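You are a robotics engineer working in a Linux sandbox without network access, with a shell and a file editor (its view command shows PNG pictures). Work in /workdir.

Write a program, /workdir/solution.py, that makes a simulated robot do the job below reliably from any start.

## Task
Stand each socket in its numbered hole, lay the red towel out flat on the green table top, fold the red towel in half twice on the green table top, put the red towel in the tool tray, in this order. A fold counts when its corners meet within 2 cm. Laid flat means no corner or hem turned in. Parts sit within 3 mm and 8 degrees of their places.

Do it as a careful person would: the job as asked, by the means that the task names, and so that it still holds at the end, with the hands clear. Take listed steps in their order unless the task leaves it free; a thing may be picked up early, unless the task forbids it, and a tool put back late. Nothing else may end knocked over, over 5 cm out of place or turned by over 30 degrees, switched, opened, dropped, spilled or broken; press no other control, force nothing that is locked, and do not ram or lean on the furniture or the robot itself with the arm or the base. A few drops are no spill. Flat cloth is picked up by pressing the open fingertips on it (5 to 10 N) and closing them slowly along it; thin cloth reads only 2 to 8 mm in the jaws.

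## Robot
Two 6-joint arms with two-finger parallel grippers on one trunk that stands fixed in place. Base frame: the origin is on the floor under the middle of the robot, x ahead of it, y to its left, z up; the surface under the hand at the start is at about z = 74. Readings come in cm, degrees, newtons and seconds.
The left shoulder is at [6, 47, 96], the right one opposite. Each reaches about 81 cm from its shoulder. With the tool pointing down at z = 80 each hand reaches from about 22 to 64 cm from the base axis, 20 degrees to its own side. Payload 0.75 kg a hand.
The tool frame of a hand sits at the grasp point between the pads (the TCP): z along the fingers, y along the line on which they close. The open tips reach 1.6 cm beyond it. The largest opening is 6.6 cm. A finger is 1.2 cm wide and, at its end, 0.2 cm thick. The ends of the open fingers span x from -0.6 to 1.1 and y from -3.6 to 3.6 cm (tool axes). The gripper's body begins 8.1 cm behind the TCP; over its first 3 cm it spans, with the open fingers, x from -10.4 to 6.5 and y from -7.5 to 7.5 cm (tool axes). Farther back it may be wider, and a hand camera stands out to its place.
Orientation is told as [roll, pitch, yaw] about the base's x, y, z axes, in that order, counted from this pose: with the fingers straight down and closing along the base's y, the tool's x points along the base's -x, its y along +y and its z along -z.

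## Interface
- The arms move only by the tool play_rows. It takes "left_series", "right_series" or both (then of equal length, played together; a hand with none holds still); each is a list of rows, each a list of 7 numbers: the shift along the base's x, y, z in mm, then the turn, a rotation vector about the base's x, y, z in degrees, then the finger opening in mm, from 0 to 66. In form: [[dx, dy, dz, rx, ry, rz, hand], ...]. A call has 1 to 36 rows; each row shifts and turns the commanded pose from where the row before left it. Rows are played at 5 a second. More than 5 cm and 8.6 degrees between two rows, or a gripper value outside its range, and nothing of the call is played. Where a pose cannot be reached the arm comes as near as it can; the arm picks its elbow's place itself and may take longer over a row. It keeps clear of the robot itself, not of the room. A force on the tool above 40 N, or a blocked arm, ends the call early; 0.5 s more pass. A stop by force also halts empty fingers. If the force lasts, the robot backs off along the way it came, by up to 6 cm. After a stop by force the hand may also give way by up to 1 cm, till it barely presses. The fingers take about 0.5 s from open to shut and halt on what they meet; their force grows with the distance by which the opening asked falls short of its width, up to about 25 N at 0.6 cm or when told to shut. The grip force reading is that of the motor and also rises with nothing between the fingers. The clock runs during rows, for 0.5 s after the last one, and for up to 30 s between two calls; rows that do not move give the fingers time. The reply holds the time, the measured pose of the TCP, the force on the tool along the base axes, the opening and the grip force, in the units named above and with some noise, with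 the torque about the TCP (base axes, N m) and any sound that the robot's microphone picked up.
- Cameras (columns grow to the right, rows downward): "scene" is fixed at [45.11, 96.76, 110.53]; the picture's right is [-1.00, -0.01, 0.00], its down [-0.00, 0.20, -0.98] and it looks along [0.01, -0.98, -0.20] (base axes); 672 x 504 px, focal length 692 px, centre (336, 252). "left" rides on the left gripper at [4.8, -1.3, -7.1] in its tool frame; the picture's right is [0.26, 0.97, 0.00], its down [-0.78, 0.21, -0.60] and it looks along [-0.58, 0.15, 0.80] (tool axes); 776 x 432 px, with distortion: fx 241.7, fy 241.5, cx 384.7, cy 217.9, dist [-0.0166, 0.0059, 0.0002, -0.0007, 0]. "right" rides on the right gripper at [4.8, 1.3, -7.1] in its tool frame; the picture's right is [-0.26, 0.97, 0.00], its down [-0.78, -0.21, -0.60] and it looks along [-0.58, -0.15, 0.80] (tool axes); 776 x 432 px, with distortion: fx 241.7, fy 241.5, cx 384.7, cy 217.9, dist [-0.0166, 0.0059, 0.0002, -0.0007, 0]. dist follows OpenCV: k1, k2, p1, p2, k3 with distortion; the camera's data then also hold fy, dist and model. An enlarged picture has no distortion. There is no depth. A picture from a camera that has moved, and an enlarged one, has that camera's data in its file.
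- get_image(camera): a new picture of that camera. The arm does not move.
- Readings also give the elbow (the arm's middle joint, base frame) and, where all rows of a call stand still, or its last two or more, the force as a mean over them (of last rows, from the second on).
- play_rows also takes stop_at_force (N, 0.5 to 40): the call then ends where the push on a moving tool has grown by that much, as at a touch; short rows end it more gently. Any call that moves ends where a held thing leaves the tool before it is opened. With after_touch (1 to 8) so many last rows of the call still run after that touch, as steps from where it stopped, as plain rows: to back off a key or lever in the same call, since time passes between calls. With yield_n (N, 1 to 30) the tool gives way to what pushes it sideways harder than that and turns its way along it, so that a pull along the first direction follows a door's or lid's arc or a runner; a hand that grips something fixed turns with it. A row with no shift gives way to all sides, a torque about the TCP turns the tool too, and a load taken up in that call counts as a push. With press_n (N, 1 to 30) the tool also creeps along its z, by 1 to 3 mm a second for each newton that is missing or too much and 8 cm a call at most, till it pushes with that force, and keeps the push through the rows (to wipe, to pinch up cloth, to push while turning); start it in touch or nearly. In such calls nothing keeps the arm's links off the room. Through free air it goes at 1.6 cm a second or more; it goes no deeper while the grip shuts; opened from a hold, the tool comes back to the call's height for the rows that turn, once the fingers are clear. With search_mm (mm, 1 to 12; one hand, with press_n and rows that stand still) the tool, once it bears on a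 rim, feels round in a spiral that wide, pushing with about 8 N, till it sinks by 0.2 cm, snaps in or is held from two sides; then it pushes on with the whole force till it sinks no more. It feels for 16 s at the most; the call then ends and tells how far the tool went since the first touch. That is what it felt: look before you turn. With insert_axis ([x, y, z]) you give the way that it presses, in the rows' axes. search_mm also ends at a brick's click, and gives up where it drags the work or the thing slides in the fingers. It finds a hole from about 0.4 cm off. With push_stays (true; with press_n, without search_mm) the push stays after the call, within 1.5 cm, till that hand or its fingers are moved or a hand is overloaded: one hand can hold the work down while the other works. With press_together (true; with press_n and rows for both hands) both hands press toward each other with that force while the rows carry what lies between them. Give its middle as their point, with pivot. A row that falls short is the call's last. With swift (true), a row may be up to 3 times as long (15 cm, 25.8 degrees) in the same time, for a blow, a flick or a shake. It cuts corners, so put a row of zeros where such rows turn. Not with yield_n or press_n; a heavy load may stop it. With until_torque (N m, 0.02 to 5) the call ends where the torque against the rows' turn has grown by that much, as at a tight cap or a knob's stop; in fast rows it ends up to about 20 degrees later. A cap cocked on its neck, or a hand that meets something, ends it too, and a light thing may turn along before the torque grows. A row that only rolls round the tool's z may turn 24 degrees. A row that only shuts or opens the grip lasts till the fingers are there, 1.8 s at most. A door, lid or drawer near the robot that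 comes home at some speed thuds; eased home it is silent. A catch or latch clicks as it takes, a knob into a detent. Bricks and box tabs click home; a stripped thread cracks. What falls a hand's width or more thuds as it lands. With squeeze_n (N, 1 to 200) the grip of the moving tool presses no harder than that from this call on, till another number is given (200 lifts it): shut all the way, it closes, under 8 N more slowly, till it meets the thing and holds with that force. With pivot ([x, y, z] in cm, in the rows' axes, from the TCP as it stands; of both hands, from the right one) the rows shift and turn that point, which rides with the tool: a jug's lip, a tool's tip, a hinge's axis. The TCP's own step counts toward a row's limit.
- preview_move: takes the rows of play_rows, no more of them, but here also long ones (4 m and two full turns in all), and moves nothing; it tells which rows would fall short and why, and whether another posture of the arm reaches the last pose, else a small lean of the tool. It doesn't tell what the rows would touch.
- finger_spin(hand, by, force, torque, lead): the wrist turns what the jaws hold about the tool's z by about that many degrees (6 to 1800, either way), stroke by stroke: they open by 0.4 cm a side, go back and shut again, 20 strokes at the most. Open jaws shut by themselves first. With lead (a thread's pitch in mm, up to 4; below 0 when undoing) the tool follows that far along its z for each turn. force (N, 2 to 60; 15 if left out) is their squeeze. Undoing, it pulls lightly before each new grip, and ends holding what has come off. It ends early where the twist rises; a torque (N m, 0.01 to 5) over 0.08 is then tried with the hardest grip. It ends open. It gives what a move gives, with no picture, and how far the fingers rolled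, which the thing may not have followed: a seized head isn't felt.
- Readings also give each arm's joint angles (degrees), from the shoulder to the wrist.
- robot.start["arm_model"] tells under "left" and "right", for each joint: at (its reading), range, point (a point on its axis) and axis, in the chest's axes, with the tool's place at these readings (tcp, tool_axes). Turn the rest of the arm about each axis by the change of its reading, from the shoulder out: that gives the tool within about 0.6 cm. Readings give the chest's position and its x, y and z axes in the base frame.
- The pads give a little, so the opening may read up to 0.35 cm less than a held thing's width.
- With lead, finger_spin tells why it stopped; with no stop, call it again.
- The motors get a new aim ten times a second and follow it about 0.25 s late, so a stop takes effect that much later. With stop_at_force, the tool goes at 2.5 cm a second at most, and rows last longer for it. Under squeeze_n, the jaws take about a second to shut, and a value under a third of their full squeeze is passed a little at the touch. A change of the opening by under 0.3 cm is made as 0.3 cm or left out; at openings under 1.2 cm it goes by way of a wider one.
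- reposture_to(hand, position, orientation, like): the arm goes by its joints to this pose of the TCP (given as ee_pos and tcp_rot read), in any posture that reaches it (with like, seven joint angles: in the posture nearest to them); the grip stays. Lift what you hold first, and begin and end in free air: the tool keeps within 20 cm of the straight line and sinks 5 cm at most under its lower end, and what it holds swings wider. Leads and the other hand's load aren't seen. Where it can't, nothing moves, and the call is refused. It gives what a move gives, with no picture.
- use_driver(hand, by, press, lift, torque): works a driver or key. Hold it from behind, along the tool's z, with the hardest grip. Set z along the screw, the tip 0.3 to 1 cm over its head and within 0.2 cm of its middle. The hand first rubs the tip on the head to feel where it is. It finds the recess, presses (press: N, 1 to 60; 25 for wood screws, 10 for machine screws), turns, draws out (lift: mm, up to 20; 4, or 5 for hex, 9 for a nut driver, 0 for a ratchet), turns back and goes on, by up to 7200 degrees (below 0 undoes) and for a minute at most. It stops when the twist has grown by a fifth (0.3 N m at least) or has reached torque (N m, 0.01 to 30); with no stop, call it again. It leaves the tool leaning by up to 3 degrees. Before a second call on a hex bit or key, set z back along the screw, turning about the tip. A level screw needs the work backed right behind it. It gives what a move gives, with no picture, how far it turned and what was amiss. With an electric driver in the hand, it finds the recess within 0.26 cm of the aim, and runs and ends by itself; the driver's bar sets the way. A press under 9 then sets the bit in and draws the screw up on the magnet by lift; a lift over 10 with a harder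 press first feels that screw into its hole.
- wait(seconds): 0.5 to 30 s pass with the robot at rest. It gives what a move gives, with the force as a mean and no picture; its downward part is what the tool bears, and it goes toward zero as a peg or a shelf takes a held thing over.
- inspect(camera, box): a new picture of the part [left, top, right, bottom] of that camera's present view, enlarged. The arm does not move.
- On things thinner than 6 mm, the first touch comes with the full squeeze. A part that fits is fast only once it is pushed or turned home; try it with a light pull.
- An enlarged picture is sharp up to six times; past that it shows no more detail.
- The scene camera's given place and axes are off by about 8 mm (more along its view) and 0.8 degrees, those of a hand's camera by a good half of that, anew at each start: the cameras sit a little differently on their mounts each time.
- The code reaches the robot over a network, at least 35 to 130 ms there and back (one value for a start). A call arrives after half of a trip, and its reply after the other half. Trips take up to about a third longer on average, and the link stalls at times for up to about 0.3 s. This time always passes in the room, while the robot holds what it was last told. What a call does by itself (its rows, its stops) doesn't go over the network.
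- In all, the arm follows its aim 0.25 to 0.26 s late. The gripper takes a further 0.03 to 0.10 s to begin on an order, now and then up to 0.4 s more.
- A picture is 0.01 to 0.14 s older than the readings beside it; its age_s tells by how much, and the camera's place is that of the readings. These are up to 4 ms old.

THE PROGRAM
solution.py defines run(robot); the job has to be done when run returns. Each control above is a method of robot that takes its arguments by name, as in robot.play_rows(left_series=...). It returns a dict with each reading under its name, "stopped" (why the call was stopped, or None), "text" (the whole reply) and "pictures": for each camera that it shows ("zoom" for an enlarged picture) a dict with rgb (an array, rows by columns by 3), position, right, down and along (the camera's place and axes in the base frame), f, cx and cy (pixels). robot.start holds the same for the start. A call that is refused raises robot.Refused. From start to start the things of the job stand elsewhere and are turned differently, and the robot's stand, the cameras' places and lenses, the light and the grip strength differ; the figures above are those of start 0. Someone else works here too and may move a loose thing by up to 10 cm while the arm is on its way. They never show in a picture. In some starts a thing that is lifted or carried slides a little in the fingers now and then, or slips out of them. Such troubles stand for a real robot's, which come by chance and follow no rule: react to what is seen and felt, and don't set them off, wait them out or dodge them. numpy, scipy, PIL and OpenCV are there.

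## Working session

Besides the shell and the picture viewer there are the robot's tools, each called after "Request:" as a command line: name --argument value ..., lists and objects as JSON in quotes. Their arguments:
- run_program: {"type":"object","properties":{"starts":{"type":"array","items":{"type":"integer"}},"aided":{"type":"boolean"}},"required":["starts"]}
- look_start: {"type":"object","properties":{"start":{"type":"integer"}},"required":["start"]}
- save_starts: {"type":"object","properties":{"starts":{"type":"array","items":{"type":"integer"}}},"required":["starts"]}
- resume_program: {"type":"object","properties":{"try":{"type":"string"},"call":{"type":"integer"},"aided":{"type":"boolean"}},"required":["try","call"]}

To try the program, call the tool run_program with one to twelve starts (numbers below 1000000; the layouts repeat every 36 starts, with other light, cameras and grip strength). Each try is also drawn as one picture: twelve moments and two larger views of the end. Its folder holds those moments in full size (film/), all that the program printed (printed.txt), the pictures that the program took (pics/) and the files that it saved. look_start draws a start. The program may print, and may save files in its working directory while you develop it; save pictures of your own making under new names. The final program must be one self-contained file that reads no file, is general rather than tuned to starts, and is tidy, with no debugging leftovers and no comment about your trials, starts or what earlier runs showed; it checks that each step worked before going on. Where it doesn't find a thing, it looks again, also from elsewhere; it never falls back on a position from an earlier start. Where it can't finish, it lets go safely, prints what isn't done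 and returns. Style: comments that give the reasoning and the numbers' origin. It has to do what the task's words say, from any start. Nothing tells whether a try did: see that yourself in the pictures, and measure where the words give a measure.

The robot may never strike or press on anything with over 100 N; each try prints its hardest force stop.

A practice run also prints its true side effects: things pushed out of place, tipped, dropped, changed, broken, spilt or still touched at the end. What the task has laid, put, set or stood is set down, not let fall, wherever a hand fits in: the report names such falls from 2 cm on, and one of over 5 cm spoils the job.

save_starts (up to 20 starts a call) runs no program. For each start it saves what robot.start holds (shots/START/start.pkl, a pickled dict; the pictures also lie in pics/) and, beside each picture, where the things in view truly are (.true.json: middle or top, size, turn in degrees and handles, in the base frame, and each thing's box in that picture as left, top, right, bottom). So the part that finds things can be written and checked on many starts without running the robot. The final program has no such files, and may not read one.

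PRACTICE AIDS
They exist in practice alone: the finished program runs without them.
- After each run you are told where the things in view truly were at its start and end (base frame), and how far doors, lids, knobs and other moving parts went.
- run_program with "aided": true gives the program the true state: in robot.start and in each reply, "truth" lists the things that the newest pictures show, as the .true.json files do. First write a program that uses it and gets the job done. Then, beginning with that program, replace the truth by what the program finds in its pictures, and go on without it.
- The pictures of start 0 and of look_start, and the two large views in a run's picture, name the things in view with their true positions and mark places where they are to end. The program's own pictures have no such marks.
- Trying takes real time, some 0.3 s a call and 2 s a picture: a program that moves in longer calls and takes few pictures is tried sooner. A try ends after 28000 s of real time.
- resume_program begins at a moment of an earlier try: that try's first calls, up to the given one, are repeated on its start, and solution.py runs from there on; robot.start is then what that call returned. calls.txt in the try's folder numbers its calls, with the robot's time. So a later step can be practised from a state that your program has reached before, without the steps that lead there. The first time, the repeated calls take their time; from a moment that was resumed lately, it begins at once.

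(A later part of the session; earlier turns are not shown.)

```bash
cd /workdir/dev; cat p3_sockets.py
```

```text
from p2_vision import *  # dev


# ---------------------------------------------------------------------------- the first look round

def looking(arm, place, tilt=0, roll=0):
    """A pose that leans out from the shoulder by tilt and is rolled about the fingers (degrees).
    The camera looks 36 degrees ahead of the fingers, so at a tilt of -25 it sees almost straight down."""
    place = np.array(place, float)
    return place, hand_axes(arm.radial(place), tilt * DEG) @ about_z(roll * DEG)


def survey(rig):
    """Look over the table with both hands and calibrate them; gives the right hand's views.
    The poses differ in reach, tilt and roll, so that the error of every joint shows."""
    tour = [(((38, 14, 95), -20, 0), ((45, -46, 95), -25, 0)),
            (((50, 18, 90), 15, 50), ((38, -44, 93), -15, -30)),
            (((42, 22, 88), -15, -50), ((55, -47, 95), -20, 0)),
            (((55, 22, 87), 20, 0), ((66, -44, 90), 20, 25)),
            (((46, 20, 90), 0, 0), ((52, -24, 90), 15, -55)),
            (((34, 30, 96), -10, 0), ((42, -2, 88), 5, 40))]
    calibration = Calibration(rig)
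    for shift in ((0, 0, 0), (-2, 3, 3)):
        views = []
        for stops in tour:
            rig.move({arm: [looking(arm, np.add(place, shift), *turns)] for arm, (place, *turns) in zip(rig.arms, stops)}, rest=2)
            views += [rig.look(arm) for arm in rig.arms]
        for view in views:
            calibration.add(view)
        # A sound fit leaves half a pixel, and links every view to a few others.
        miss = calibration.solve()
        note('calibration', miss, len(calibration.links), *[a.errors for a in rig.arms])  # dev
        keep('errors', [a.errors for a in rig.arms])  # dev
        if miss < 1.5 and len(calibration.links) >= 12:
            rig.wall, rig.front = find_wall(views[1::2]), find_front(views)
            note('wall', rig.wall, rig.front)  # dev
            return views[1::2]
    raise Trouble("the pictures of the table do not fit together")


def look_from(rig, stops):
    """The right hand's views from these places, each with a tilt and a roll; the jaws stay as they are."""
    views = []
    for place, tilt, roll in stops:
        place = at_height(np.maximum(place[:2], [30, rig.wall + 13]), place[2])
        rig.travel(rig.right, looking(rig.right, place, tilt, roll), rest=2)
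        views.append(rig.look(rig.right))
    return views


def tray_views(rig, tray):
    """Three views of where the tray was last seen, or else of the table's right end."""
    middle = np.array([42, rig.wall + 17]) if tray is None else tray[:2]
    rig.jaws({rig.right: [FULL_OPEN]})
    return look_from(rig, [(at_height(middle + shift, 93), tilt, roll)
                           for shift, tilt, roll in (((6, 2), -25, 0), ((-2, 4), -15, -25), ((9, -3), -20, 20))])


# ---------------------------------------------------------------------------- the sockets

TILTS = np.array([15, 20, 25, 30, 35, 40]) * DEG     # beyond 40 the camera comes down on the sockets
HEADINGS = np.arange(-90, 91, 10) * DEG
# The fingers cross a socket's axis 0.6 below its top and end 0.8 beyond it. That leaves them
# half a cm over the block when the socket is home.
GRIP_HEIGHT = SOCKET_HEIGHT - 0.6
CARRY_HEIGHT = 81.2         # of a carried socket's foot: the arm may sag by 1.8, and sockets reach to 78.8
EASY_REACH = 66.5           # from the shoulder; with a tilt of 35 degrees this leaves 4 cm in hand
# Where to aim in turn, outward and sideways from a hole's middle. Chamfer and play catch a socket
# within 0.15, and a picture tells distance worse than direction.
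HOLE_AIMS = [(0, 0), (-0.13, 0), (0.13, 0), (0, 0.12), (0, -0.12), (-0.26, 0), (0.26, 0), (0, 0)]


def gripping(foot, axes):
    return foot + GRIP_HEIGHT * UP - (TIP - 0.8) * axes[:, 2], axes


def hooking(place, axes, depth=1.2):
    """The pose with the shut fingertips this deep in a hole, through the middle of its mouth."""
    return at_height(place, BLOCK_TOP) + (depth / -axes[2, 2] - TIP) * axes[:, 2], axes


class Sockets:
    """Stands the sockets in the block, with the right hand. Holes that are out of reach or too
    near the wall are brought nearer: the fingertips, shut in an empty hole, slide the block, and
    slide it back before the last holes are filled."""

    def __init__(self, rig, views):
        self.rig, self.arm = rig, rig.right
        self.empty = list(range(5))
        self.towel = find_red(views, Plan(BENCH_LOW, BENCH_HIGH, 1.0))
        self.tray, self.standing = None, {}
        self.read_tray(views[:3])
        self.block = find_block(views[2:5], self.empty)
        self.home = None            # where the block is to end
        self.grip = None            # the held socket's foot and axis, in the tool's axes

    # ------------------------------------------------------------ looking

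    def read_tray(self, views):
        """Tell the sockets in the tray apart by their widths; the jaws check this later."""
        tray = find_tray(views)
        self.tray = self.tray if tray is None else tray
        found = [] if self.tray is None else find_sockets(views, self.tray)
        cost = np.array([[(circle[2] + 0.12 - SOCKET_WIDTHS[i]) ** 2 for circle in found] for i in self.empty])
        self.standing = {self.empty[row]: at_height(found[column], TRAY_FLOOR)
                         for row, column in zip(*optimize.linear_sum_assignment(cost))}
        note('tray', self.tray, 'standing', self.standing, 'found', *found)  # dev

    def look_at_block(self):
        """Find the block anew: from just short of where it should be, then from farther off. If
        someone has moved it, its home has moved with it."""
        middle = np.array([68, -45]) if self.block is None else self.block[:2]
        out = middle - self.arm.shoulder[:2]
        near = self.arm.shoulder[:2] + unit(out) * min(norm(out) - 7, 61)
        views = []
        if self.grip is None:
            self.rig.jaws({self.arm: [FULL_OPEN]})
        for stops in ([(at_height(near, 90), 15, 0)],
                      [(at_height(near + [-5, 7], 93), 0, -20), (at_height(near + [-5, -7], 93), 0, 20)],
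                      [((52, -22, 93), 0, -30), ((50, -48, 96), -15, 0)]):
            views += look_from(self.rig, stops)
            block = find_block(views, self.empty)
            if block is not None:
                self.block = block
                return
        raise Trouble("the socket block was not found")

    def follow_block(self):
        """Find a block that is not where it was left. Someone has moved it, and so its home."""
        before = self.block
        self.look_at_block()
        if norm(self.block[:2] - before[:2]) > 2:
            self.home = self.home + self.block[:2] - before[:2]

    # ------------------------------------------------------------ what the arm can reach

    def headings(self, foot, tilt):
        """The headings at which a socket standing here can be held and lifted, the best first."""
        def ease(heading):
            axes = hand_axes(heading, tilt)
            return self.rig.fits(self.arm, gripping(foot, axes), gripping(at_height(foot, CARRY_HEIGHT), axes))

        eases = {heading: ease(heading) for heading in HEADINGS}
        return sorted((heading for heading in HEADINGS if eases[heading] > 0),
                      key=lambda heading: 0.05 * abs(heading - self.arm.radial(foot)) - min(eases[heading], 8 * DEG))

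    def seat(self, index, shift=0):
        return at_height(placed(self.block, HOLES[index]) + shift, BLOCK_TOP - HOLE_DEPTH)

    def reaches(self, index, shift=0, tilts=TILTS[:-1]):
        return any(self.headings(self.seat(index, shift), tilt) for tilt in tilts[::-1])

    def choose_grip(self, foot, seat):
        """Axes for picking up and for setting down. They share their tilt, so the socket arrives
        upright; the least tilt that will do gives the camera the best view of the hole."""
        for tilt in TILTS:
            for there, here in itertools.product(self.headings(seat, tilt)[:3], self.headings(foot, tilt)):
                start, goal = (gripping(at_height(place, CARRY_HEIGHT), hand_axes(heading, tilt))
                               for place, heading in ((foot, here), (seat, there)))
                if min(self.arm.margin(pose) for pose in self.rig.way(start, goal, 0)) > 0:
                    return start[1], goal[1]
        return None

    # ------------------------------------------------------------ sliding the block

    def clearance(self, shift):
        """The gaps that the shifted block leaves: to wall or towel, and to the tray."""
        block = self.block + np.r_[shift, np.zeros(4)]
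        edge = placed(block, border(BLOCK_SIZE, 2.0))
        return (min(edge[:, 1].min() - self.rig.wall, beyond(block, BLOCK_SIZE, self.towel).min(initial=9) + 1.5),
                beyond(self.tray, TRAY_SIZE, edge).min())

    def fetching_shift(self, holes):
        """The shift that brings these holes within easy reach. The block stays off wall and towel;
        only where it must, it nudges the tray, by no more than 3 of the 5 cm that are allowed."""
        least, best = min(1.0, self.clearance(np.zeros(2))[0] - 0.05), (np.inf, None)
        for step in ring(1.0, 24):
            for shift in np.arange(17)[:, None] * step:
                gap, tray_gap = self.clearance(shift)
                if gap < least or tray_gap < -3:
                    break
                places = placed(self.block, HOLES[holes]) + shift
                far = norm(places - self.arm.shoulder[:2]).max() - EASY_REACH
                cost = (max(far, 0) + 2 * max(far - 3, 0) + max(self.rig.wall + 8 - places[:, 1].min(), 0)
                        + 1.5 * max(1.5 - tray_gap, 0) + 0.1 * norm(shift))
                best = min(best, (cost, shift), key=lambda choice: choice[0])
        return best[1]

    def hook_path(self, index, shift):
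        """Places and axes for sliding the block by a hole, each with the least tilt that reaches."""
        places = placed(self.block, HOLES[index]) + np.linspace(0, 1, 2 + int(norm(shift) / 5))[:, None] * shift
        for swing in np.array([0, -20, -40]) * DEG:
            heading = self.arm.radial(places[0]) + swing
            axes = [next((hand_axes(heading, tilt) for tilt in np.r_[TILTS, 45 * DEG] if self.rig.fits(
                self.arm, *[hooking(place, hand_axes(heading, tilt), depth) for depth in (1.2, -3.5)]) > 0), None)
                for place in places]
            if all(each is not None for each in axes):
                return places, axes
        return None

    def slide_block(self, shift):
        """Slide the block, and look where it has got to. It turns least if the hole lies on the line
        of the slide, and ahead of the centre of its weight."""
        rig, arm = self.rig, self.arm
        # The widest socket weighs about as much as the block.
        weights = np.array([(width / SOCKET_WIDTHS[-1]) ** 2 * (i not in self.empty) for i, width in enumerate(SOCKET_WIDTHS)])
        centre = placed(self.block, weights @ HOLES / (1 + weights.sum()))

        def lever(index):
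            along, across = own(np.r_[centre, bearing(shift)], placed(self.block, HOLES[index]))
            return abs(across) - 0.3 * along

        for index in sorted(self.empty, key=lever):
            path = self.hook_path(index, shift)
            if path is not None:
                break
        else:
            return False
        places, axes = path
        note('slide', index, shift, 'from', self.block, 'tilts', [int(np.arccos(-a[2, 2]) / DEG + .5) for a in axes])  # dev
        rig.travel(arm, hooking(places[0], axes[0], -3.5), opening=0.0, rest=1)
        seen, length = refine_block(rig.look(arm), self.block, self.empty)
        note('slide look', seen, length)  # dev
        if length < 8:
            self.follow_block()
            return True
        places = places + placed(seen, HOLES[index]) - places[0]
        rig.go(arm, hooking(places[0], axes[0], -1.0), speed=6)
        rig.go(arm, hooking(places[0], axes[0]), speed=3)
        note('hooked', arm.tip(), hooking(places[0], axes[0])[0] - arm.pose()[0])  # dev
        if arm.tip()[2] < seen[3] - 0.5:
            for place, turned in zip(places[1:], axes[1:]):
                rig.go(arm, hooking(place, turned), speed=5)
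                note('slid', arm.tip(), hooking(place, turned)[0] - arm.pose()[0], arm.force)  # dev
            self.block = seen + np.r_[shift, np.zeros(4)]
        self.withdraw(5)
        self.look_at_block()
        note('slid to', self.block)  # dev
        return True

    def slide_home(self):
        """Slide the block back to within 1.5 cm, or as far as its empty holes stay within reach."""
        way = self.home - self.block[:2]
        for shift in np.arange(norm(way) - 1.5, 1, -0.4)[:, None] * unit(way):
            if all(self.reaches(index, shift) for index in self.empty) and self.slide_block(shift):
                return True
        return False

    def withdraw(self, distance):
        place, axes = self.arm.pose()
        self.rig.go(self.arm, (place + distance * unit(UP - axes[:, 2]), axes), speed=8)

    # ------------------------------------------------------------ one socket

    def holding(self, index):
        """The pads give, so the jaws read a mm less than the socket's width."""
        return abs(self.arm.opening + 0.1 - SOCKET_WIDTHS[index]) < 0.3

    def held(self):
        place, axes = self.arm.pose()
        return place + axes @ self.grip[0], axes @ self.grip[1]

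    def note_grip(self, foot, axis):
        place, axes = self.arm.pose()
        self.grip = axes.T @ (foot - place), axes.T @ axis

    def close_on(self, index, foot, axis):
        """Shut the jaws on a socket and measure how it sits in them."""
        self.rig.jaws({self.arm: [0.0, 0.0]})
        place, axes = self.arm.pose()
        # Shutting has drawn the socket to the middle between the jaws.
        foot = foot - axes[:, 1] * ((foot + GRIP_HEIGHT * axis - place) @ axes[:, 1])
        foot, axis, share = refine_socket(self.rig.look(self.arm), foot, axis, SOCKET_WIDTHS[index],
                                          np.array([0.12, 0.12, 0.04, 0.008]))
        self.note_grip(foot, axis)
        note('in hand', self.arm.opening, *self.grip, share)  # dev

    def let_go(self, index):
        self.rig.jaws({self.arm: [SOCKET_WIDTHS[index] + 1.4] * 2})
        self.grip = None

    def pick(self, index, axes):
        """Grip a socket and lift it; True if it is in the hand then."""
        rig, arm, width = self.rig, self.arm, SOCKET_WIDTHS[index]
        foot = self.standing.pop(index)
        rig.travel(arm, gripping(foot + 4.5 * UP, axes), opening=width + 2.6, rest=1)
        tops = [top for top in socket_tops(rig.look(arm), foot[2] + SOCKET_HEIGHT) if norm(top[:2] - foot[:2]) < 1.5]
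        note('pick', index, foot, 'seen', *tops)  # dev
        if not tops:
            return False
        foot = at_height(tops[0], foot[2])
        rig.go(arm, gripping(foot + 1.5 * UP, axes), speed=8)
        rig.go(arm, gripping(foot, axes), speed=4)
        rig.settle({arm: gripping(foot, axes)}, within=0.3, tries=2)
        foot, _, share = refine_socket(rig.look(arm), foot, UP, width, np.array([0.25, 0.25, 0.08, 1e-3]))
        note('at socket', arm.pose()[0] - gripping(foot, axes)[0], share)  # dev
        self.close_on(index, foot, UP)
        gripped = int(np.abs(SOCKET_WIDTHS - 0.1 - arm.opening).argmin())
        if gripped != index or not self.holding(index):
            if self.holding(gripped) and gripped in self.standing:
                self.standing[index], self.standing[gripped] = self.standing[gripped], foot
            self.let_go(max(index, gripped))
            return False
        place, turned = arm.pose()
        rig.go(arm, (place + (CARRY_HEIGHT - foot[2]) * UP, turned), speed=10)
        return self.holding(index)

    def check_grip(self, view, index):
        """Measure the socket in the hand again; widely, if the picture shows that it has slid."""
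        same, slid = (refine_socket(view, *self.held(), SOCKET_WIDTHS[index], np.array(spread))
                      for spread in ([0.05, 0.05, 0.05, 0.008], [0.3, 0.3, 0.4, 0.1]))
        note('check grip', same[0] - self.held()[0], same[2], slid[0] - self.held()[0], slid[1], slid[2])  # dev
        self.note_grip(*(slid if slid[2] > same[2] + 0.08 else same)[:2])

    def from_hole(self, index):
        return self.held()[0] - block_points(self.block, HOLES[index])

    def over_hole(self, index, axes, height):
        """The pose near axes that holds the socket upright, its foot this high over its hole."""
        axes = turn(np.cross(axes @ self.grip[1], UP)) @ axes
        return block_points(self.block, HOLES[index]) + height * UP - axes @ self.grip[0], axes

    def steer(self, index, offset, **options):
        """Take the socket's foot to this offset from the mouth of its hole."""
        axes = self.over_hole(index, self.arm.pose()[1], 0)[1]
        target = block_points(self.block, HOLES[index]) + offset
        self.rig.go(self.arm, self.arm.steered(self.grip[0], target, axes), speed=3, **options)
        note('steer', offset, self.from_hole(index), self.arm.force)  # dev

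    def enter(self, index, aim):
        """Line the socket up just over its hole and dip it in; True if it has entered.
        The dip is the shoulder's alone: it is on its way down already, so no dead band shows, and
        a socket that lands on the rim stays there, pressed with a few newtons."""
        arm = self.arm
        out = unit(at_height(self.held()[0] - arm.shoulder, 0))
        lean = (arm.shoulder[2] - BLOCK_TOP) / norm(self.held()[0][:2] - arm.shoulder[:2])

        def on_arc(height):
            return (aim[0] + lean * height) * out + aim[1] * np.cross(UP, out) + height * UP

        for height in (0.9, 0.5, 0.4, 0.35, 0.3):
            now = self.from_hole(index)
            if now[2] > max(height, 0.5) + 0.15 or norm(now - on_arc(now[2])) > 0.05:
                self.steer(index, on_arc(min(height, now[2] - 0.05)))
        self.rig.go(arm, arm.dipped(arm.pose(), self.from_hole(index)[2] + 0.85), speed=2, rest=1)
        note('dip', aim, self.from_hole(index), arm.force)  # dev
        return self.from_hole(index)[2] < -0.35

    def push_home(self, index):
        """Lower an entered socket until it sinks no more, let go and look; True if it is seated."""
        for _ in range(3):
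            before = self.from_hole(index)
            self.steer(index, np.r_[before[:2], -HOLE_DEPTH - 0.4], rest=1)
            if not 0.3 - HOLE_DEPTH < self.from_hole(index)[2] < before[2] - 0.1:
                break
        if self.from_hole(index)[2] > 0.7 - HOLE_DEPTH:
            return False
        foot, axis = self.held()
        self.let_go(index)
        view = self.rig.look(self.arm)
        seat = at_height(foot, self.block[3] - HOLE_DEPTH)
        down, up = (refine_socket(view, *guess, SOCKET_WIDTHS[index], np.array([0.1, 0.1, 0.1, 0.02]), hidden=HOLE_DEPTH)
                    for guess in ((seat, UP), (foot, axis)))
        foot, axis, _ = up if up[2] > down[2] + 0.1 else down
        note('seated', down[0] - seat, down[2], up[0] - seat, up[1], up[2])  # dev
        if foot[2] < seat[2] + 0.4:
            return True
        self.close_on(index, foot, axis)
        return False

    def insert(self, index, axes):
        """Bring the held socket over its hole and lower it in; True once it is seated.
        Socket and hole are measured in the same picture, so the arm's own errors drop out."""
        rig, arm = self.rig, self.arm
        height, level = CARRY_HEIGHT - BLOCK_TOP, self.block[3]
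        rig.travel(arm, self.over_hole(index, axes, height), height=0)
        for aim in HOLE_AIMS:
            if not self.holding(index):
                return False
            if self.from_hole(index)[2] > 3:
                rig.go(arm, self.over_hole(index, axes, 2.4), speed=8, rest=1)
            view = rig.look(arm)
            self.check_grip(view, index)
            block, length = refine_block(view, np.r_[self.block[:3], level], self.empty)
            note('over hole', block, length)  # dev
            if length < 9:
                self.follow_block()
                if not self.reaches(index, tilts=TILTS):
                    return False
                rig.travel(arm, self.over_hole(index, axes, height), height=0)
                continue
            self.block = block
            note('foot', self.from_hole(index))  # dev
            if norm(self.from_hole(index)[:2]) > 0.7:
                rig.go(arm, self.over_hole(index, axes, 1.8), speed=5)
                note('again', self.from_hole(index))  # dev
            if self.enter(index, aim) and self.push_home(index):
                return True
            place, turned = arm.pose()
            rig.go(arm, (place + (1.6 - self.from_hole(index)[2]) * UP, turned), speed=4, rest=1)
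        return False

    def place(self, index):
        grips = self.choose_grip(self.standing[index], self.seat(index))
        note('PLACE', index, grips and [int(np.arccos(-a[2, 2]) / DEG + .5) for a in grips], grips and [int(bearing(a[:, 2]) / DEG) for a in grips], 'R', norm(self.seat(index)[:2] - self.arm.shoulder[:2]))  # dev
        if grips is None:
            raise Trouble("no grip takes the %d socket to its hole" % SOCKET_NAMES[index])
        foot = self.standing[index]
        try:
            if self.pick(index, grips[0]) and self.insert(index, grips[1]):
                self.empty.remove(index)
        finally:
            if index in self.empty: note('NOT PLACED', index, self.arm.opening, TRUTH.get(['thirteen', 'seventeen', 'nineteen', 'twenty-two', 'twenty-seven'][index] + ' millimetre socket'))  # dev
            if self.grip is not None and self.holding(index):
                self.put_back(index, foot, grips[0])
            self.grip = None
            self.withdraw(4.5)

    def put_back(self, index, foot, axes):
        """Stand the held socket where it was taken from."""
        axes = turn(np.cross(axes @ self.grip[1], UP)) @ axes
        place = foot - axes @ self.grip[0]
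        self.rig.travel(self.arm, (place + 2.5 * UP, axes), height=place[2] + CARRY_HEIGHT - foot[2])
        self.rig.go(self.arm, (place - 0.2 * UP, axes), speed=3, rest=1)
        self.standing[index] = at_height(self.held()[0], foot[2])
        self.let_go(index)

    def run(self):
        if self.block is None:
            self.look_at_block()
        self.home = self.block[:2]
        slides, looks, fetched = 0, 0, False
        for _ in range(30):
            if not self.empty:
                return
            # Farthest first, so that no socket stands between the camera and the next hole.
            order = sorted(self.empty, key=lambda i: -norm(self.seat(i)[:2] - self.arm.shoulder[:2]))
            # The last hole stays empty for sliding the block back.
            awkward = [i for i in order if not self.reaches(i, self.home - self.block[:2])][:len(order) - 1]
            wanted = awkward or order
            # Once the block has been slid, the steepest tilt is better than sliding it to and fro.
            tilts = TILTS if slides else TILTS[:-1]
            if slides < 8 and not awkward and not fetched and norm(self.home - self.block[:2]) > 3 and self.slide_home():
                slides += 1
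            elif slides < 8 and not self.reaches(wanted[0], tilts=tilts) and self.fetch(wanted):
                slides, fetched = slides + 1, True
            elif wanted[0] in self.standing:
                self.place(wanted[0])
                fetched = False
            elif looks < 4:
                self.read_tray(tray_views(self.rig, self.tray))
                looks += 1
            else:
                raise Trouble("the %d socket was not found" % SOCKET_NAMES[wanted[0]])
        raise Trouble("the %d socket does not go in" % SOCKET_NAMES[self.empty[0]])

    def fetch(self, holes):
        shift = self.fetching_shift(holes)
        return norm(shift) > 0.5 and self.slide_block(shift)
```

```bash
cd /workdir/dev; sed -n 1,400p p4_towel.py
```

```text
from p3_sockets import *  # dev


# ---------------------------------------------------------------------------- seeing the towel

CLOTH = TABLE + 0.15                # the top of one flat layer
FLAT = np.array([29.3, 39.3])       # depth and width of the flat towel's outline, measured in pictures
CLOTH_PLAN = Plan((20, -64), (90, 46), 0.15)


def cloth_and_bare(view):
    """Which cells of the plan a view shows red, and which it shows as table, tray or block."""
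    free, (hue, saturation, value) = unhidden(view), view.colours()
    other = view.green() | ((hue > 24) & (saturation > 0.4) & (value > 0.15))
    return [(view.from_above(CLOTH_PLAN, CLOTH, np.float32(mask & free)) > 0.5) & view.sees(CLOTH_PLAN, TABLE, 1.6)
            for mask in (view.red(), other)]


def blurred(image, weight, cells):
    """An image's local mean over the cells that have weight."""
    weight = np.float32(weight)
    return cv2.GaussianBlur(image * weight, (0, 0), cells) / (cv2.GaussianBlur(weight, (0, 0), cells) + 1e-6)


def quadrilateral(line):
    """The corners where the four straight sides of a line meet, as [left, right][near, far]."""
    corners = cv2.boxPoints(cv2.minAreaRect(line.astype(np.float32))).astype(float)
    for within in (3.0, 1.2, 0.8):
        sides = []
        for a, b in zip(corners, np.roll(corners, -1, 0)):
            along, off = own(np.r_[(a + b) / 2, bearing(b - a)], line).T
            points = line[(np.abs(off) < within) & (np.abs(along) < 0.42 * norm(b - a))]
            fit = cv2.fitLine(np.float32(points if len(points) > 8 else [a, b]), cv2.DIST_L1, 0, 0.01, 0.01).ravel()
            sides.append(np.r_[left_of(fit[:2]), -left_of(fit[:2]) @ fit[2:]])
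        meets = np.cross(np.roll(sides, 1, 0), sides)
        corners = meets[:, :2] / (meets[:, 2:] + 1e-9)
    return np.array([side[np.argsort(side[:, 0])] for side in corners[np.argsort(-corners[:, 1])].reshape(2, 2, 2)])


class Tip:
    """A point of the outline that sticks out; oddness tells how unlike a free corner it looks."""

    def __init__(self, index, place, inward, oddness):
        self.index, self.place, self.inward, self.oddness = index, place, inward, oddness


class Outline:
    """The towel as it lies, from several views: it covers what no view shows bare."""

    STEP = 0.25     # between the points of the line

    def __init__(self, views):
        plan = CLOTH_PLAN
        red, bare = zip(*map(cloth_and_bare, views))
        cloth = cv2.morphologyEx(np.uint8(np.any(red, 0) & ~np.any(bare, 0)), cv2.MORPH_CLOSE, disc(2))
        contour = max(cv2.findContours(cloth, cv2.RETR_EXTERNAL, cv2.CHAIN_APPROX_NONE)[0], key=cv2.contourArea, default=None)
        self.area = 0 if contour is None else cv2.contourArea(contour) * plan.cell ** 2
        if self.area < 60:      # a third of the tightest heap
            raise Trouble("the towel was not found")
        self.mask = cv2.drawContours(np.zeros_like(cloth), [contour], -1, 1, -1)
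        self.middle = plan.points[self.mask > 0].mean(0)
        line = ndimage.gaussian_filter1d(plan.place(contour[:, 0, ::-1]), 1.0, axis=0, mode="wrap")
        line = np.r_[line, line[:1]]
        length = np.r_[0, np.cumsum(norm(np.diff(line, axis=0)))]
        self.line = np.stack([np.interp(np.arange(0, length[-1], self.STEP), length, each) for each in line.T], -1)
        self.corners = quadrilateral(self.line)
        outward, leftward = self.corners[:, 1] - self.corners[:, 0], self.corners[0] - self.corners[1]
        self.depths, self.widths = norm(outward), norm(leftward)
        self.outward, self.leftward = unit(outward.sum(0)), unit(leftward.sum(0))
        self.dent = norm(self.corners[:, :, None] - self.line).min(-1).max()
        self.ripple = self.shading(views, red)

    def shading(self, views, reds):
        """How much the brightness varies within a cm: by 1% on a flat layer, by 5 to 15% on folds."""
        inside, total, count = cv2.erode(self.mask, disc(3)) > 0, 0, 0
        for view, red in zip(views, reds):
            seen = inside & (cv2.erode(cv2.morphologyEx(np.uint8(red), cv2.MORPH_CLOSE, disc(6)), disc(2)) > 0)
            light = np.log(view.from_above(CLOTH_PLAN, CLOTH).astype(np.float32).sum(2) + 15)
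            total, count = total + seen * np.abs(blurred(light, seen, 1.5) - blurred(light, seen, 5)), count + seen
        return blurred(np.float32(total / np.maximum(count, 1)), count > 0, 7)

    def roughness(self, points):
        """About 0 on flat cloth and 2 on a bunch."""
        return np.log(CLOTH_PLAN.sample(self.ripple, points).mean() / 0.015 + 0.2)

    def bends(self, span):
        """At each point of the outline, the inner angle between chords of this length, and the way in."""
        steps = int(span / self.STEP)
        ahead, behind = (unit(np.roll(self.line, k, 0) - self.line) for k in (-steps, steps))
        angle = (bearing(behind.T) - bearing(ahead.T)) % (2 * np.pi)
        return angle / DEG, direction(bearing(ahead.T) + angle / 2).T

    def tips(self):
        """A free corner is square both close by and farther off, and lies flat."""
        (angle, inward), (wide, _) = self.bends(3.0), self.bends(6.0)
        return [Tip(i, self.line[i], inward[i], (min(abs(angle[i] - 95), 40) + min(abs(wide[i] - 92), 40)) / 40
                    + 0.3 * self.roughness(self.line[i] + np.outer(np.arange(1, 7), inward[i])))
                for i in np.flatnonzero((angle == ndimage.minimum_filter1d(angle, 17, mode="wrap")) & (angle < 150))]

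    def promise(self, a, b):
        """How likely two tips are to be the ends of one hem, as log odds: the outline between them
        is then flat, has no kinks and is as long as a side. Fitted to some 3000 pairs of tips."""
        count = len(self.line)
        first, last = min((a.index, b.index), (b.index, a.index), key=lambda ends: (ends[1] - ends[0]) % count)
        arc = (first + np.arange((last - first) % count + 1)) % count
        length, chord = norm(np.diff(self.line[np.r_[arc[::8], last]], axis=0)).sum(), norm(a.place - b.place)
        kinks = self.bends(3.0)[0][arc[10:-10]] - 180
        odds = (4.5 - a.oddness - b.oddness - 1.2 * self.roughness(self.line[arc]) - 0.4 * min(np.abs(FLAT - 0.8 - length).min(), 5)
                - 0.03 * min(np.abs(kinks).max(), 60) - 0.05 * max(kinks.max() - 40, 0) - 1.5 * max(chord - 41, 0))
        # Only a long hem leaves the towel lying crosswise, where there is room for all of it.
        return odds + np.interp(self.area, [800, 1000], [0, 2]) * (chord > 34)

    def measures(self, depth, width, dent):
        """Whether the outline is a full rectangle, with its sides along x and along y within these limits."""
        return self.dent < dent and all(low < size < high for sizes, (low, high) in
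                                        ((self.depths, depth), (self.widths, width)) for size in sizes)

    def is_flat(self):
        """A corner turned in by 2 cm leaves a dent of 1.4, and a turned hem is wider than 1.2."""
        return self.area > 0.97 * FLAT.prod() and self.measures((28.1, 31), (38.1, 41), 1.4)

    def is_strip(self, slack=0.0):
        """Layers that miss each other by 2 cm make the outline 1 cm deeper across the fold, or 2 wider along it."""
        return self.measures((12.5 - slack, 15.7 + slack), (37.5 - 2 * slack, 41), 1.6 + slack)

    def is_quarter(self, slack=0.0):
        long, short = (17.0 - slack, 21.0 + slack), (12.5 - slack, 16.2 + slack)
        return self.measures(long, short, 1.8 + slack) or self.measures(short, long, 1.8 + slack)

    def side(self, facing):
        """The middle and the outward normal of the side that faces most nearly this way."""
        sides = [(self.corners[:, 1], self.outward), (self.corners[:, 0], -self.outward),
                 (self.corners[0], self.leftward), (self.corners[1], -self.leftward)]
        ends, normal = max(sides, key=lambda side: side[1] @ facing)
        return ends.mean(0), normal

    def has_moved(self, view):
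        """Whether a later view shows bare table well inside the outline."""
        return (cloth_and_bare(view)[1] & (cv2.erode(self.mask, disc(6)) > 0)).sum() * CLOTH_PLAN.cell ** 2 > 6


# ---------------------------------------------------------------------------- grips on cloth

MIDDLE = 1.0                # y on which the towel is worked, clear of the tray and the block
HAND_GAP = 3.5              # the robot itself stops hands that are within 1.3 by hand_gap()
# How wide the jaws start: at a corner as wide as they can, which holds best. The cloth bends
# in steps of about 2.1, so for a fold they start just wide enough for a ridge of one step a side.
CORNER_PINCH, FOLD_PINCH, EDGE_PINCH = 6.3, 5.0, 4.0
HOLDS = 0.1                 # one layer reads 0.17 in the jaws, and none reads 0
FIRM = 15.0                 # N; the full squeeze reads 20 to 33


def tipped(tip, axes):
    """The pose that has the fingertips at tip."""
    return tip - TIP * axes[:, 2], axes


def shifted(pose, shift):
    return pose[0] + shift, pose[1]


def reaching(arm, tip, heading, tilt):
    """A pose in free air with the fingertips at tip. The hand has this heading and tilt, and then
    leans away from the shoulder, or swings toward the arm's own line, as little as it must."""
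    tip = np.array(tip, float)
    radial = arm.radial(tip)
    out, poses = at_height(left_of(direction(radial)), 0), []
    for lean, swing in sorted(itertools.product(np.arange(-30, 71, 2.5) * DEG, np.arange(0, 61, 15) * DEG),
                              key=lambda turns: abs(turns[0]) + 1.5 * turns[1]):
        poses.append(tipped(tip, turn(-lean * out) @ hand_axes(heading + swing * np.sign(wrap(radial - heading)), tilt)))
        if arm.margin(poses[-1]) > 3 * DEG:
            return poses[-1]
    return max(poses, key=arm.margin)


def reaching_look(arm, place, roll):
    """A pose for looking down from a place, leaning out as little as it must."""
    poses = [looking(arm, place, tilt, roll) for tilt in range(-5, 65, 5)]
    return next((pose for pose in poses if arm.margin(pose) > 8 * DEG), poses[-1])


class Grip:
    """A pinch with level jaws, the fingertips width apart either side of place. gather is the way that
    the hand goes as the jaws close: at a corner, the finger toward the towel's bulk then stands still."""

    def __init__(self, arm, place, heading, tilt, width, gather, cost=0.0):
        self.arm, self.place, self.heading, self.tilt = arm, place, heading, tilt
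        self.width, self.gather, self.cost = width, gather, cost

    def pose(self, height, gathered=0.0):
        return tipped(at_height(self.place + gathered * self.gather, TABLE + height), hand_axes(self.heading, self.tilt))

    def margin(self):
        return min(self.arm.margin(self.pose(*at)) for at in ((-1.8, 0), (-1.8, 1), (4, 1)))

    def holding_at(self, place, height, spin=0.0):
        return reaching(self.arm, at_height(place, TABLE + height), self.heading + spin, self.tilt)

    def turned(self, spin):
        return Grip(self.arm, self.place, self.heading + spin, self.tilt, self.width, about_z(spin)[:2, :2] @ self.gather)

    def undoing(self, place):
        """The grip that undoes this one at a place. It starts a little toward the bulk, which lays
        the corner outward, and is tilted, or else swung, as little as the reach needs."""
        radial, grips = self.arm.radial(place), []
        for share, tilt in itertools.product(np.linspace(1, 0, 9), sorted(np.arange(0, 36, 5) * DEG, key=lambda t: abs(t - self.tilt))):
            heading = radial + share * wrap(self.heading - radial)
            grips.append(Grip(self.arm, place + 0.6 * self.gather, heading, tilt, self.width, -1.9 * self.gather))
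            if grips[-1].margin() > 0:
                return grips[-1]
        return max(grips, key=Grip.margin)


class Hands:
    """Pinching, carrying and laying cloth, with one hand or both."""

    def __init__(self, rig, tray, block):
        self.rig, self.tray, self.block = rig, tray, block

    # ------------------------------------------------------------ choosing grips

    def unobstructed(self, grip):
        """Whether a grip keeps off the table's edge, the wall, the tray's rim and the block with its sockets."""
        place, axes = grip.pose(0)
        tips = np.array([[0, side * grip.width / 2, TIP] for side in (-1, 1)] * 10)
        points = place + np.linspace(tips, HAND_CORNERS, 6).reshape(-1, 3) @ axes.T
        near = ((np.abs(beyond(self.tray, TRAY_SIZE, points)) < 1.5) & (points[:, 2] < TRAY_RIM + 1)
                | (beyond(self.block, BLOCK_SIZE, points) < 1.5) & (points[:, 2] < BLOCK_TOP + SOCKET_HEIGHT))
        return points[:2, 0].min() > self.rig.front + 0.5 and self.rig.wall_gap((place, axes)) > 1 and not near.any()

    def grips_at(self, arm, place, across, width, gathers=False, cost=0.0, least_tilt=0.0):
        """The grips that an arm can take at a place, closing along the angle across; the best come first."""
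        found = []
        for side in (-1, 1):
            swing = wrap(across + side * np.pi / 2 - arm.radial(place))
            for tilt in np.arange(least_tilt, 36 * DEG, 5 * DEG) if abs(swing) < 120 * DEG else ():
                grip = Grip(arm, place, arm.radial(place) + swing, tilt, width, gathers * width / 2 * direction(across),
                            cost + 0.5 * tilt + 0.2 * abs(swing))
                if grip.margin() > 0 and self.unobstructed(grip):
                    found.append(grip)
                    break
        return sorted(found, key=lambda grip: grip.cost)

    def corner_grips(self, arm, tip, least_tilt=0.0):
        """Grips with the outer finger just inside a corner, best closing along its diagonal: a ridge
        along a hem would tuck the whole hem in."""
        found = []
        for off in np.arange(-45, 46, 15) * DEG:
            across = bearing(tip.inward) + off
            place = tip.place + 1.7 * tip.inward + CORNER_PINCH / 2 * direction(across)
            found += self.grips_at(arm, place, across, CORNER_PINCH, True, 2 * abs(off), least_tilt)
        return sorted(found, key=lambda grip: grip.cost)

    def pair(self, choices, end):
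        """The best two grips that the hands can take together, carry side by side and undo at x = end,
        keeping apart. choices(arm, least_tilt) gives a hand's grips; tilting parts the hands' backs."""
        rig = self.rig
        pairs = [two for tilt in (0, 20 * DEG, 30 * DEG) for two in itertools.product(*[choices(arm, tilt) for arm in rig.arms])]
        for a, b in sorted(pairs, key=lambda two: two[0].cost + two[1].cost):
            line = a.place + a.gather - b.place - b.gather
            spin, half = wrap(np.pi / 2 - bearing(line)), max(norm(line) - 1, 16) / 2
            side_by_side = [(grip.turned(spin), MIDDLE + grip.arm.side * half) for grip in (a, b)]

            def key_poses():
                yield [grip.pose(0, 1) for grip in (a, b)]
                yield from zip(*[grip.arm.by_joints(grip.pose(6)) for grip in (a, b)])
                for x, height in ((rig.front - 3, 20), (45, 20), (65, 25), (end, 3)):
                    yield [grip.holding_at((x, y), height) for grip, y in side_by_side]
                yield [grip.undoing(np.array([end, y])).pose(0) for grip, y in side_by_side]

            if (all(-150 * DEG < grip.arm.side * grip.heading < 70 * DEG for grip, _ in side_by_side)
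                    and all(rig.hand_gap(*two) > HAND_GAP for two in key_poses())):
                return [a, b]
        return None

    # ------------------------------------------------------------ taking hold and letting go

    def holding(self, grips):
        return all(grip.arm.opening > HOLDS for grip in grips)

    def hover(self, grips, outline):
        """Bring the open hands over their grips; True if the towel still lies as it did."""
        rig, arms = self.rig, [grip.arm for grip in grips]
        ways = {arm: arm.by_joints(looking(arm, (36, 32 * arm.side, 100))) for arm in rig.arms}
        ways.update({grip.arm: grip.arm.by_joints(grip.holding_at(grip.place, 9)) for grip in grips})
        rig.move(ways, speed=20, openings={grip.arm: grip.width for grip in grips}, rest=1)
        there = all(norm(grip.arm.tip()[:2] - grip.place) < 2.5 for grip in grips)
        moved = any(outline.has_moved(rig.look(arm)) for arm in arms)
        if moved or not there: note('HOVER', there, moved)  # dev
        return there and not moved

    def press_down(self, grips, force):
        """Press the fingertips on the table; gives how far each hand is held back. The shoulder is a
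        spring, of 19000 / reach^2 N for each cm. It alone is aimed lower, so the jaws stay level."""
        depths = {grip.arm: force * norm(grip.place - grip.arm.shoulder[:2]) ** 2 / 19000 for grip in grips}
        self.rig.move({grip.arm: [grip.arm.dipped(grip.pose(0.2 + 0.8 * np.sin(grip.tilt)), depths[grip.arm])] for grip in grips},
                      speed=3, rest=1)
        return depths

    def ease_off(self, depths, height):
        """Take the pressure off, and rise by height."""
        self.rig.move({arm: [shifted(arm.dipped(arm.pose(), -depth), height * UP)] for arm, depth in depths.items()}, speed=5)

    def slide_jaws(self, grips, openings):
        """Take the jaws through openings, while the hands go their gathering way in step with them."""
        shares = np.abs(np.subtract(openings, grips[0].arm.asked)) / grips[0].width
        self.rig.play({grip.arm: grip.arm.rows([shifted(grip.arm.pose(), at_height(share * grip.gather, 0)) for share in shares])
                       for grip in grips}, {grip.arm: openings for grip in grips})

    def pinch(self, grips, force):
        """Press the open fingertips on the cloth and close them along it; True if all hold."""
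        rig = self.rig
        rig.move({grip.arm: [grip.pose(3)] for grip in grips}, speed=8)
        rig.move({grip.arm: [grip.pose(1.2)] for grip in grips}, speed=5)
        depths = self.press_down(grips, force)
        for grip in grips:  # dev
            grip.log = dict(arm=grip.arm.name, call=CLOCK[1], tilt=round(grip.tilt / DEG), short=depths[grip.arm], off=grip.arm.tip() - at_height(grip.place, TABLE), heading=grip.heading, place=grip.place, before=tw(None), press=force, gather=grip.gather)  # dev
        self.slide_jaws(grips, [*np.linspace(grips[0].width, 1.4, 7)[1:], 0.0, 0.0])
        for grip in grips: grip.log.update(shut=grip.arm.opening, shuttip=grip.arm.tip(), shutc=tw(None))  # dev
        self.ease_off(depths, 0.3)
        for grip in grips: grip.log.update(tries=[(grip.arm.opening, grip.arm.squeeze)], eased=grip.arm.tip())  # dev
        # Jaws that the table's friction has halted keep a weak squeeze until they are told to shut anew.
        for slack in (0.1, 0.4, 0.4):
            weak = [grip.arm for grip in grips if grip.arm.squeeze < FIRM and self.holding([grip])]
            if weak:
                rig.jaws({arm: [max(arm.opening + slack, 0.35), 0.0, 0.0] for arm in weak})
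                for grip in grips: grip.arm in weak and grip.log['tries'].append((grip.arm.opening, grip.arm.squeeze))  # dev
        for grip in grips: grip.log.update(lifted=grip.arm.opening, corners=tw(None))  # dev
        note('pinch', *[(g.log['arm'], int(g.heading / DEG), g.log['tilt'], g.log['shut'], g.log['lifted'], g.arm.squeeze) for g in grips], force, *[g.log['tries'] for g in grips]); tw('pinched')  # dev
        for grip in grips: keep('grip' + grip.arm.name, grip.log)  # dev
        return self.holding(grips)

    def unpinch(self, grips):
        """Undo the pinches: press on the table and open the jaws along it, which draws each ridge flat."""
        grips = [grip.undoing(grip.arm.tip()[:2]) for grip in grips]
        self.rig.move({grip.arm: [grip.pose(0.8)] for grip in grips}, speed=5)
        depths = self.press_down(grips, 4.0)
        tw('pressed')  # dev
        self.slide_jaws(grips, [*np.linspace(1.0, grips[0].width, 6), grips[0].width])
        tw('opened')  # dev
        self.ease_off(depths, 4)
        self.lift_off(grips)

    def let_go(self, grips):
        """Open the jaws where they are: a fold's ridge is to stay."""
        self.rig.jaws({grip.arm: [2.0, 4.0] for grip in grips})
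        self.rig.move({grip.arm: [shifted(grip.arm.pose(), 4 * UP)] for grip in grips}, speed=5)
        self.lift_off(grips)

    def lift_off(self, grips):
        tw('left')  # dev
        self.rig.move({grip.arm: [grip.holding_at(grip.arm.tip(), 12)] for grip in grips}, speed=15)

    def give_up(self, grips):
        """Lower whatever the hands still hold to the table, well inside its edge, and let go."""
        rig, held = self.rig, [grip for grip in grips if self.holding([grip])]
        low = max(grip.arm.tip()[2] for grip in grips) < TABLE + 8
        if len(held) == 1 and not low:
            return self.trail(held[0])
        if held and not low:
            self.carry(held, [[grip.holding_at((np.clip(grip.arm.tip()[0], rig.front + 14, 54), grip.arm.tip()[1]), height)
                               for height in (8, 2.5)] for grip in held], speed=10)
        if held:
            self.unpinch(held)
        self.lift_off(grips)

    # ------------------------------------------------------------ carrying and laying

    def carry(self, grips, ways, **options):
        """Take the grips along their ways ([pose, ...] for each); True if the towel came along."""
        return self.rig.move({grip.arm: way for grip, way in zip(grips, ways)}, **options) and self.holding(grips)

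    def lay(self, grips, ends, toward, stops):
        """Take the grips through stops, each a way short of their ends and a height."""
        def through(stops, **options):
            return self.carry(grips, [[grip.holding_at(end - short * toward, height) for short, height in stops]
                                      for grip, end in zip(grips, ends)], **options)

        # The hands' lean changes along the way, so it is worked out anew for every 5 cm.
        way = np.concatenate([np.linspace(a, b, 2 + int(norm(np.subtract(b, a)) / 5))[1:] for a, b in zip(stops, stops[1:-1])])
        held = through(stops[:1], speed=12, rest=3)
        tw('hanging')  # dev
        held = held and through(way, speed=9) and through(stops[-1:], speed=4)
        tw('down')  # dev
        return held

    def drag_over_edge(self, grips, ends, hanging, height):
        """Let the cloth hang down past the table's near edge and drag it up over that edge: its hem
        never has to land on end, and what still hangs keeps the rest taut."""
        run = np.mean(ends, 0)[0] - self.rig.front + 3.5
        return self.lay(grips, ends, np.array([1, 0]),
                        [(run, hanging + 2.5), (run, hanging - 5), (run - 5, hanging - 6), (2, height + 1.2), (0, height)])

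    def touch_down(self, grips, ends, toward, hanging, run, height):
        """Land the hem at a flat angle, so that it trails, and lay the rest behind the hands. Where the
        run is shorter than the cloth, a step back half way takes up the rest in a soft pleat."""
        pleat = max(hanging + 4 - run, 0) / 2
        half = (run - 7 - pleat) / 2
        return self.lay(grips, ends, toward,
                        [(run, hanging + 2), (run - 7, hanging - 2.5), (half, (hanging + pleat) / 2),
```

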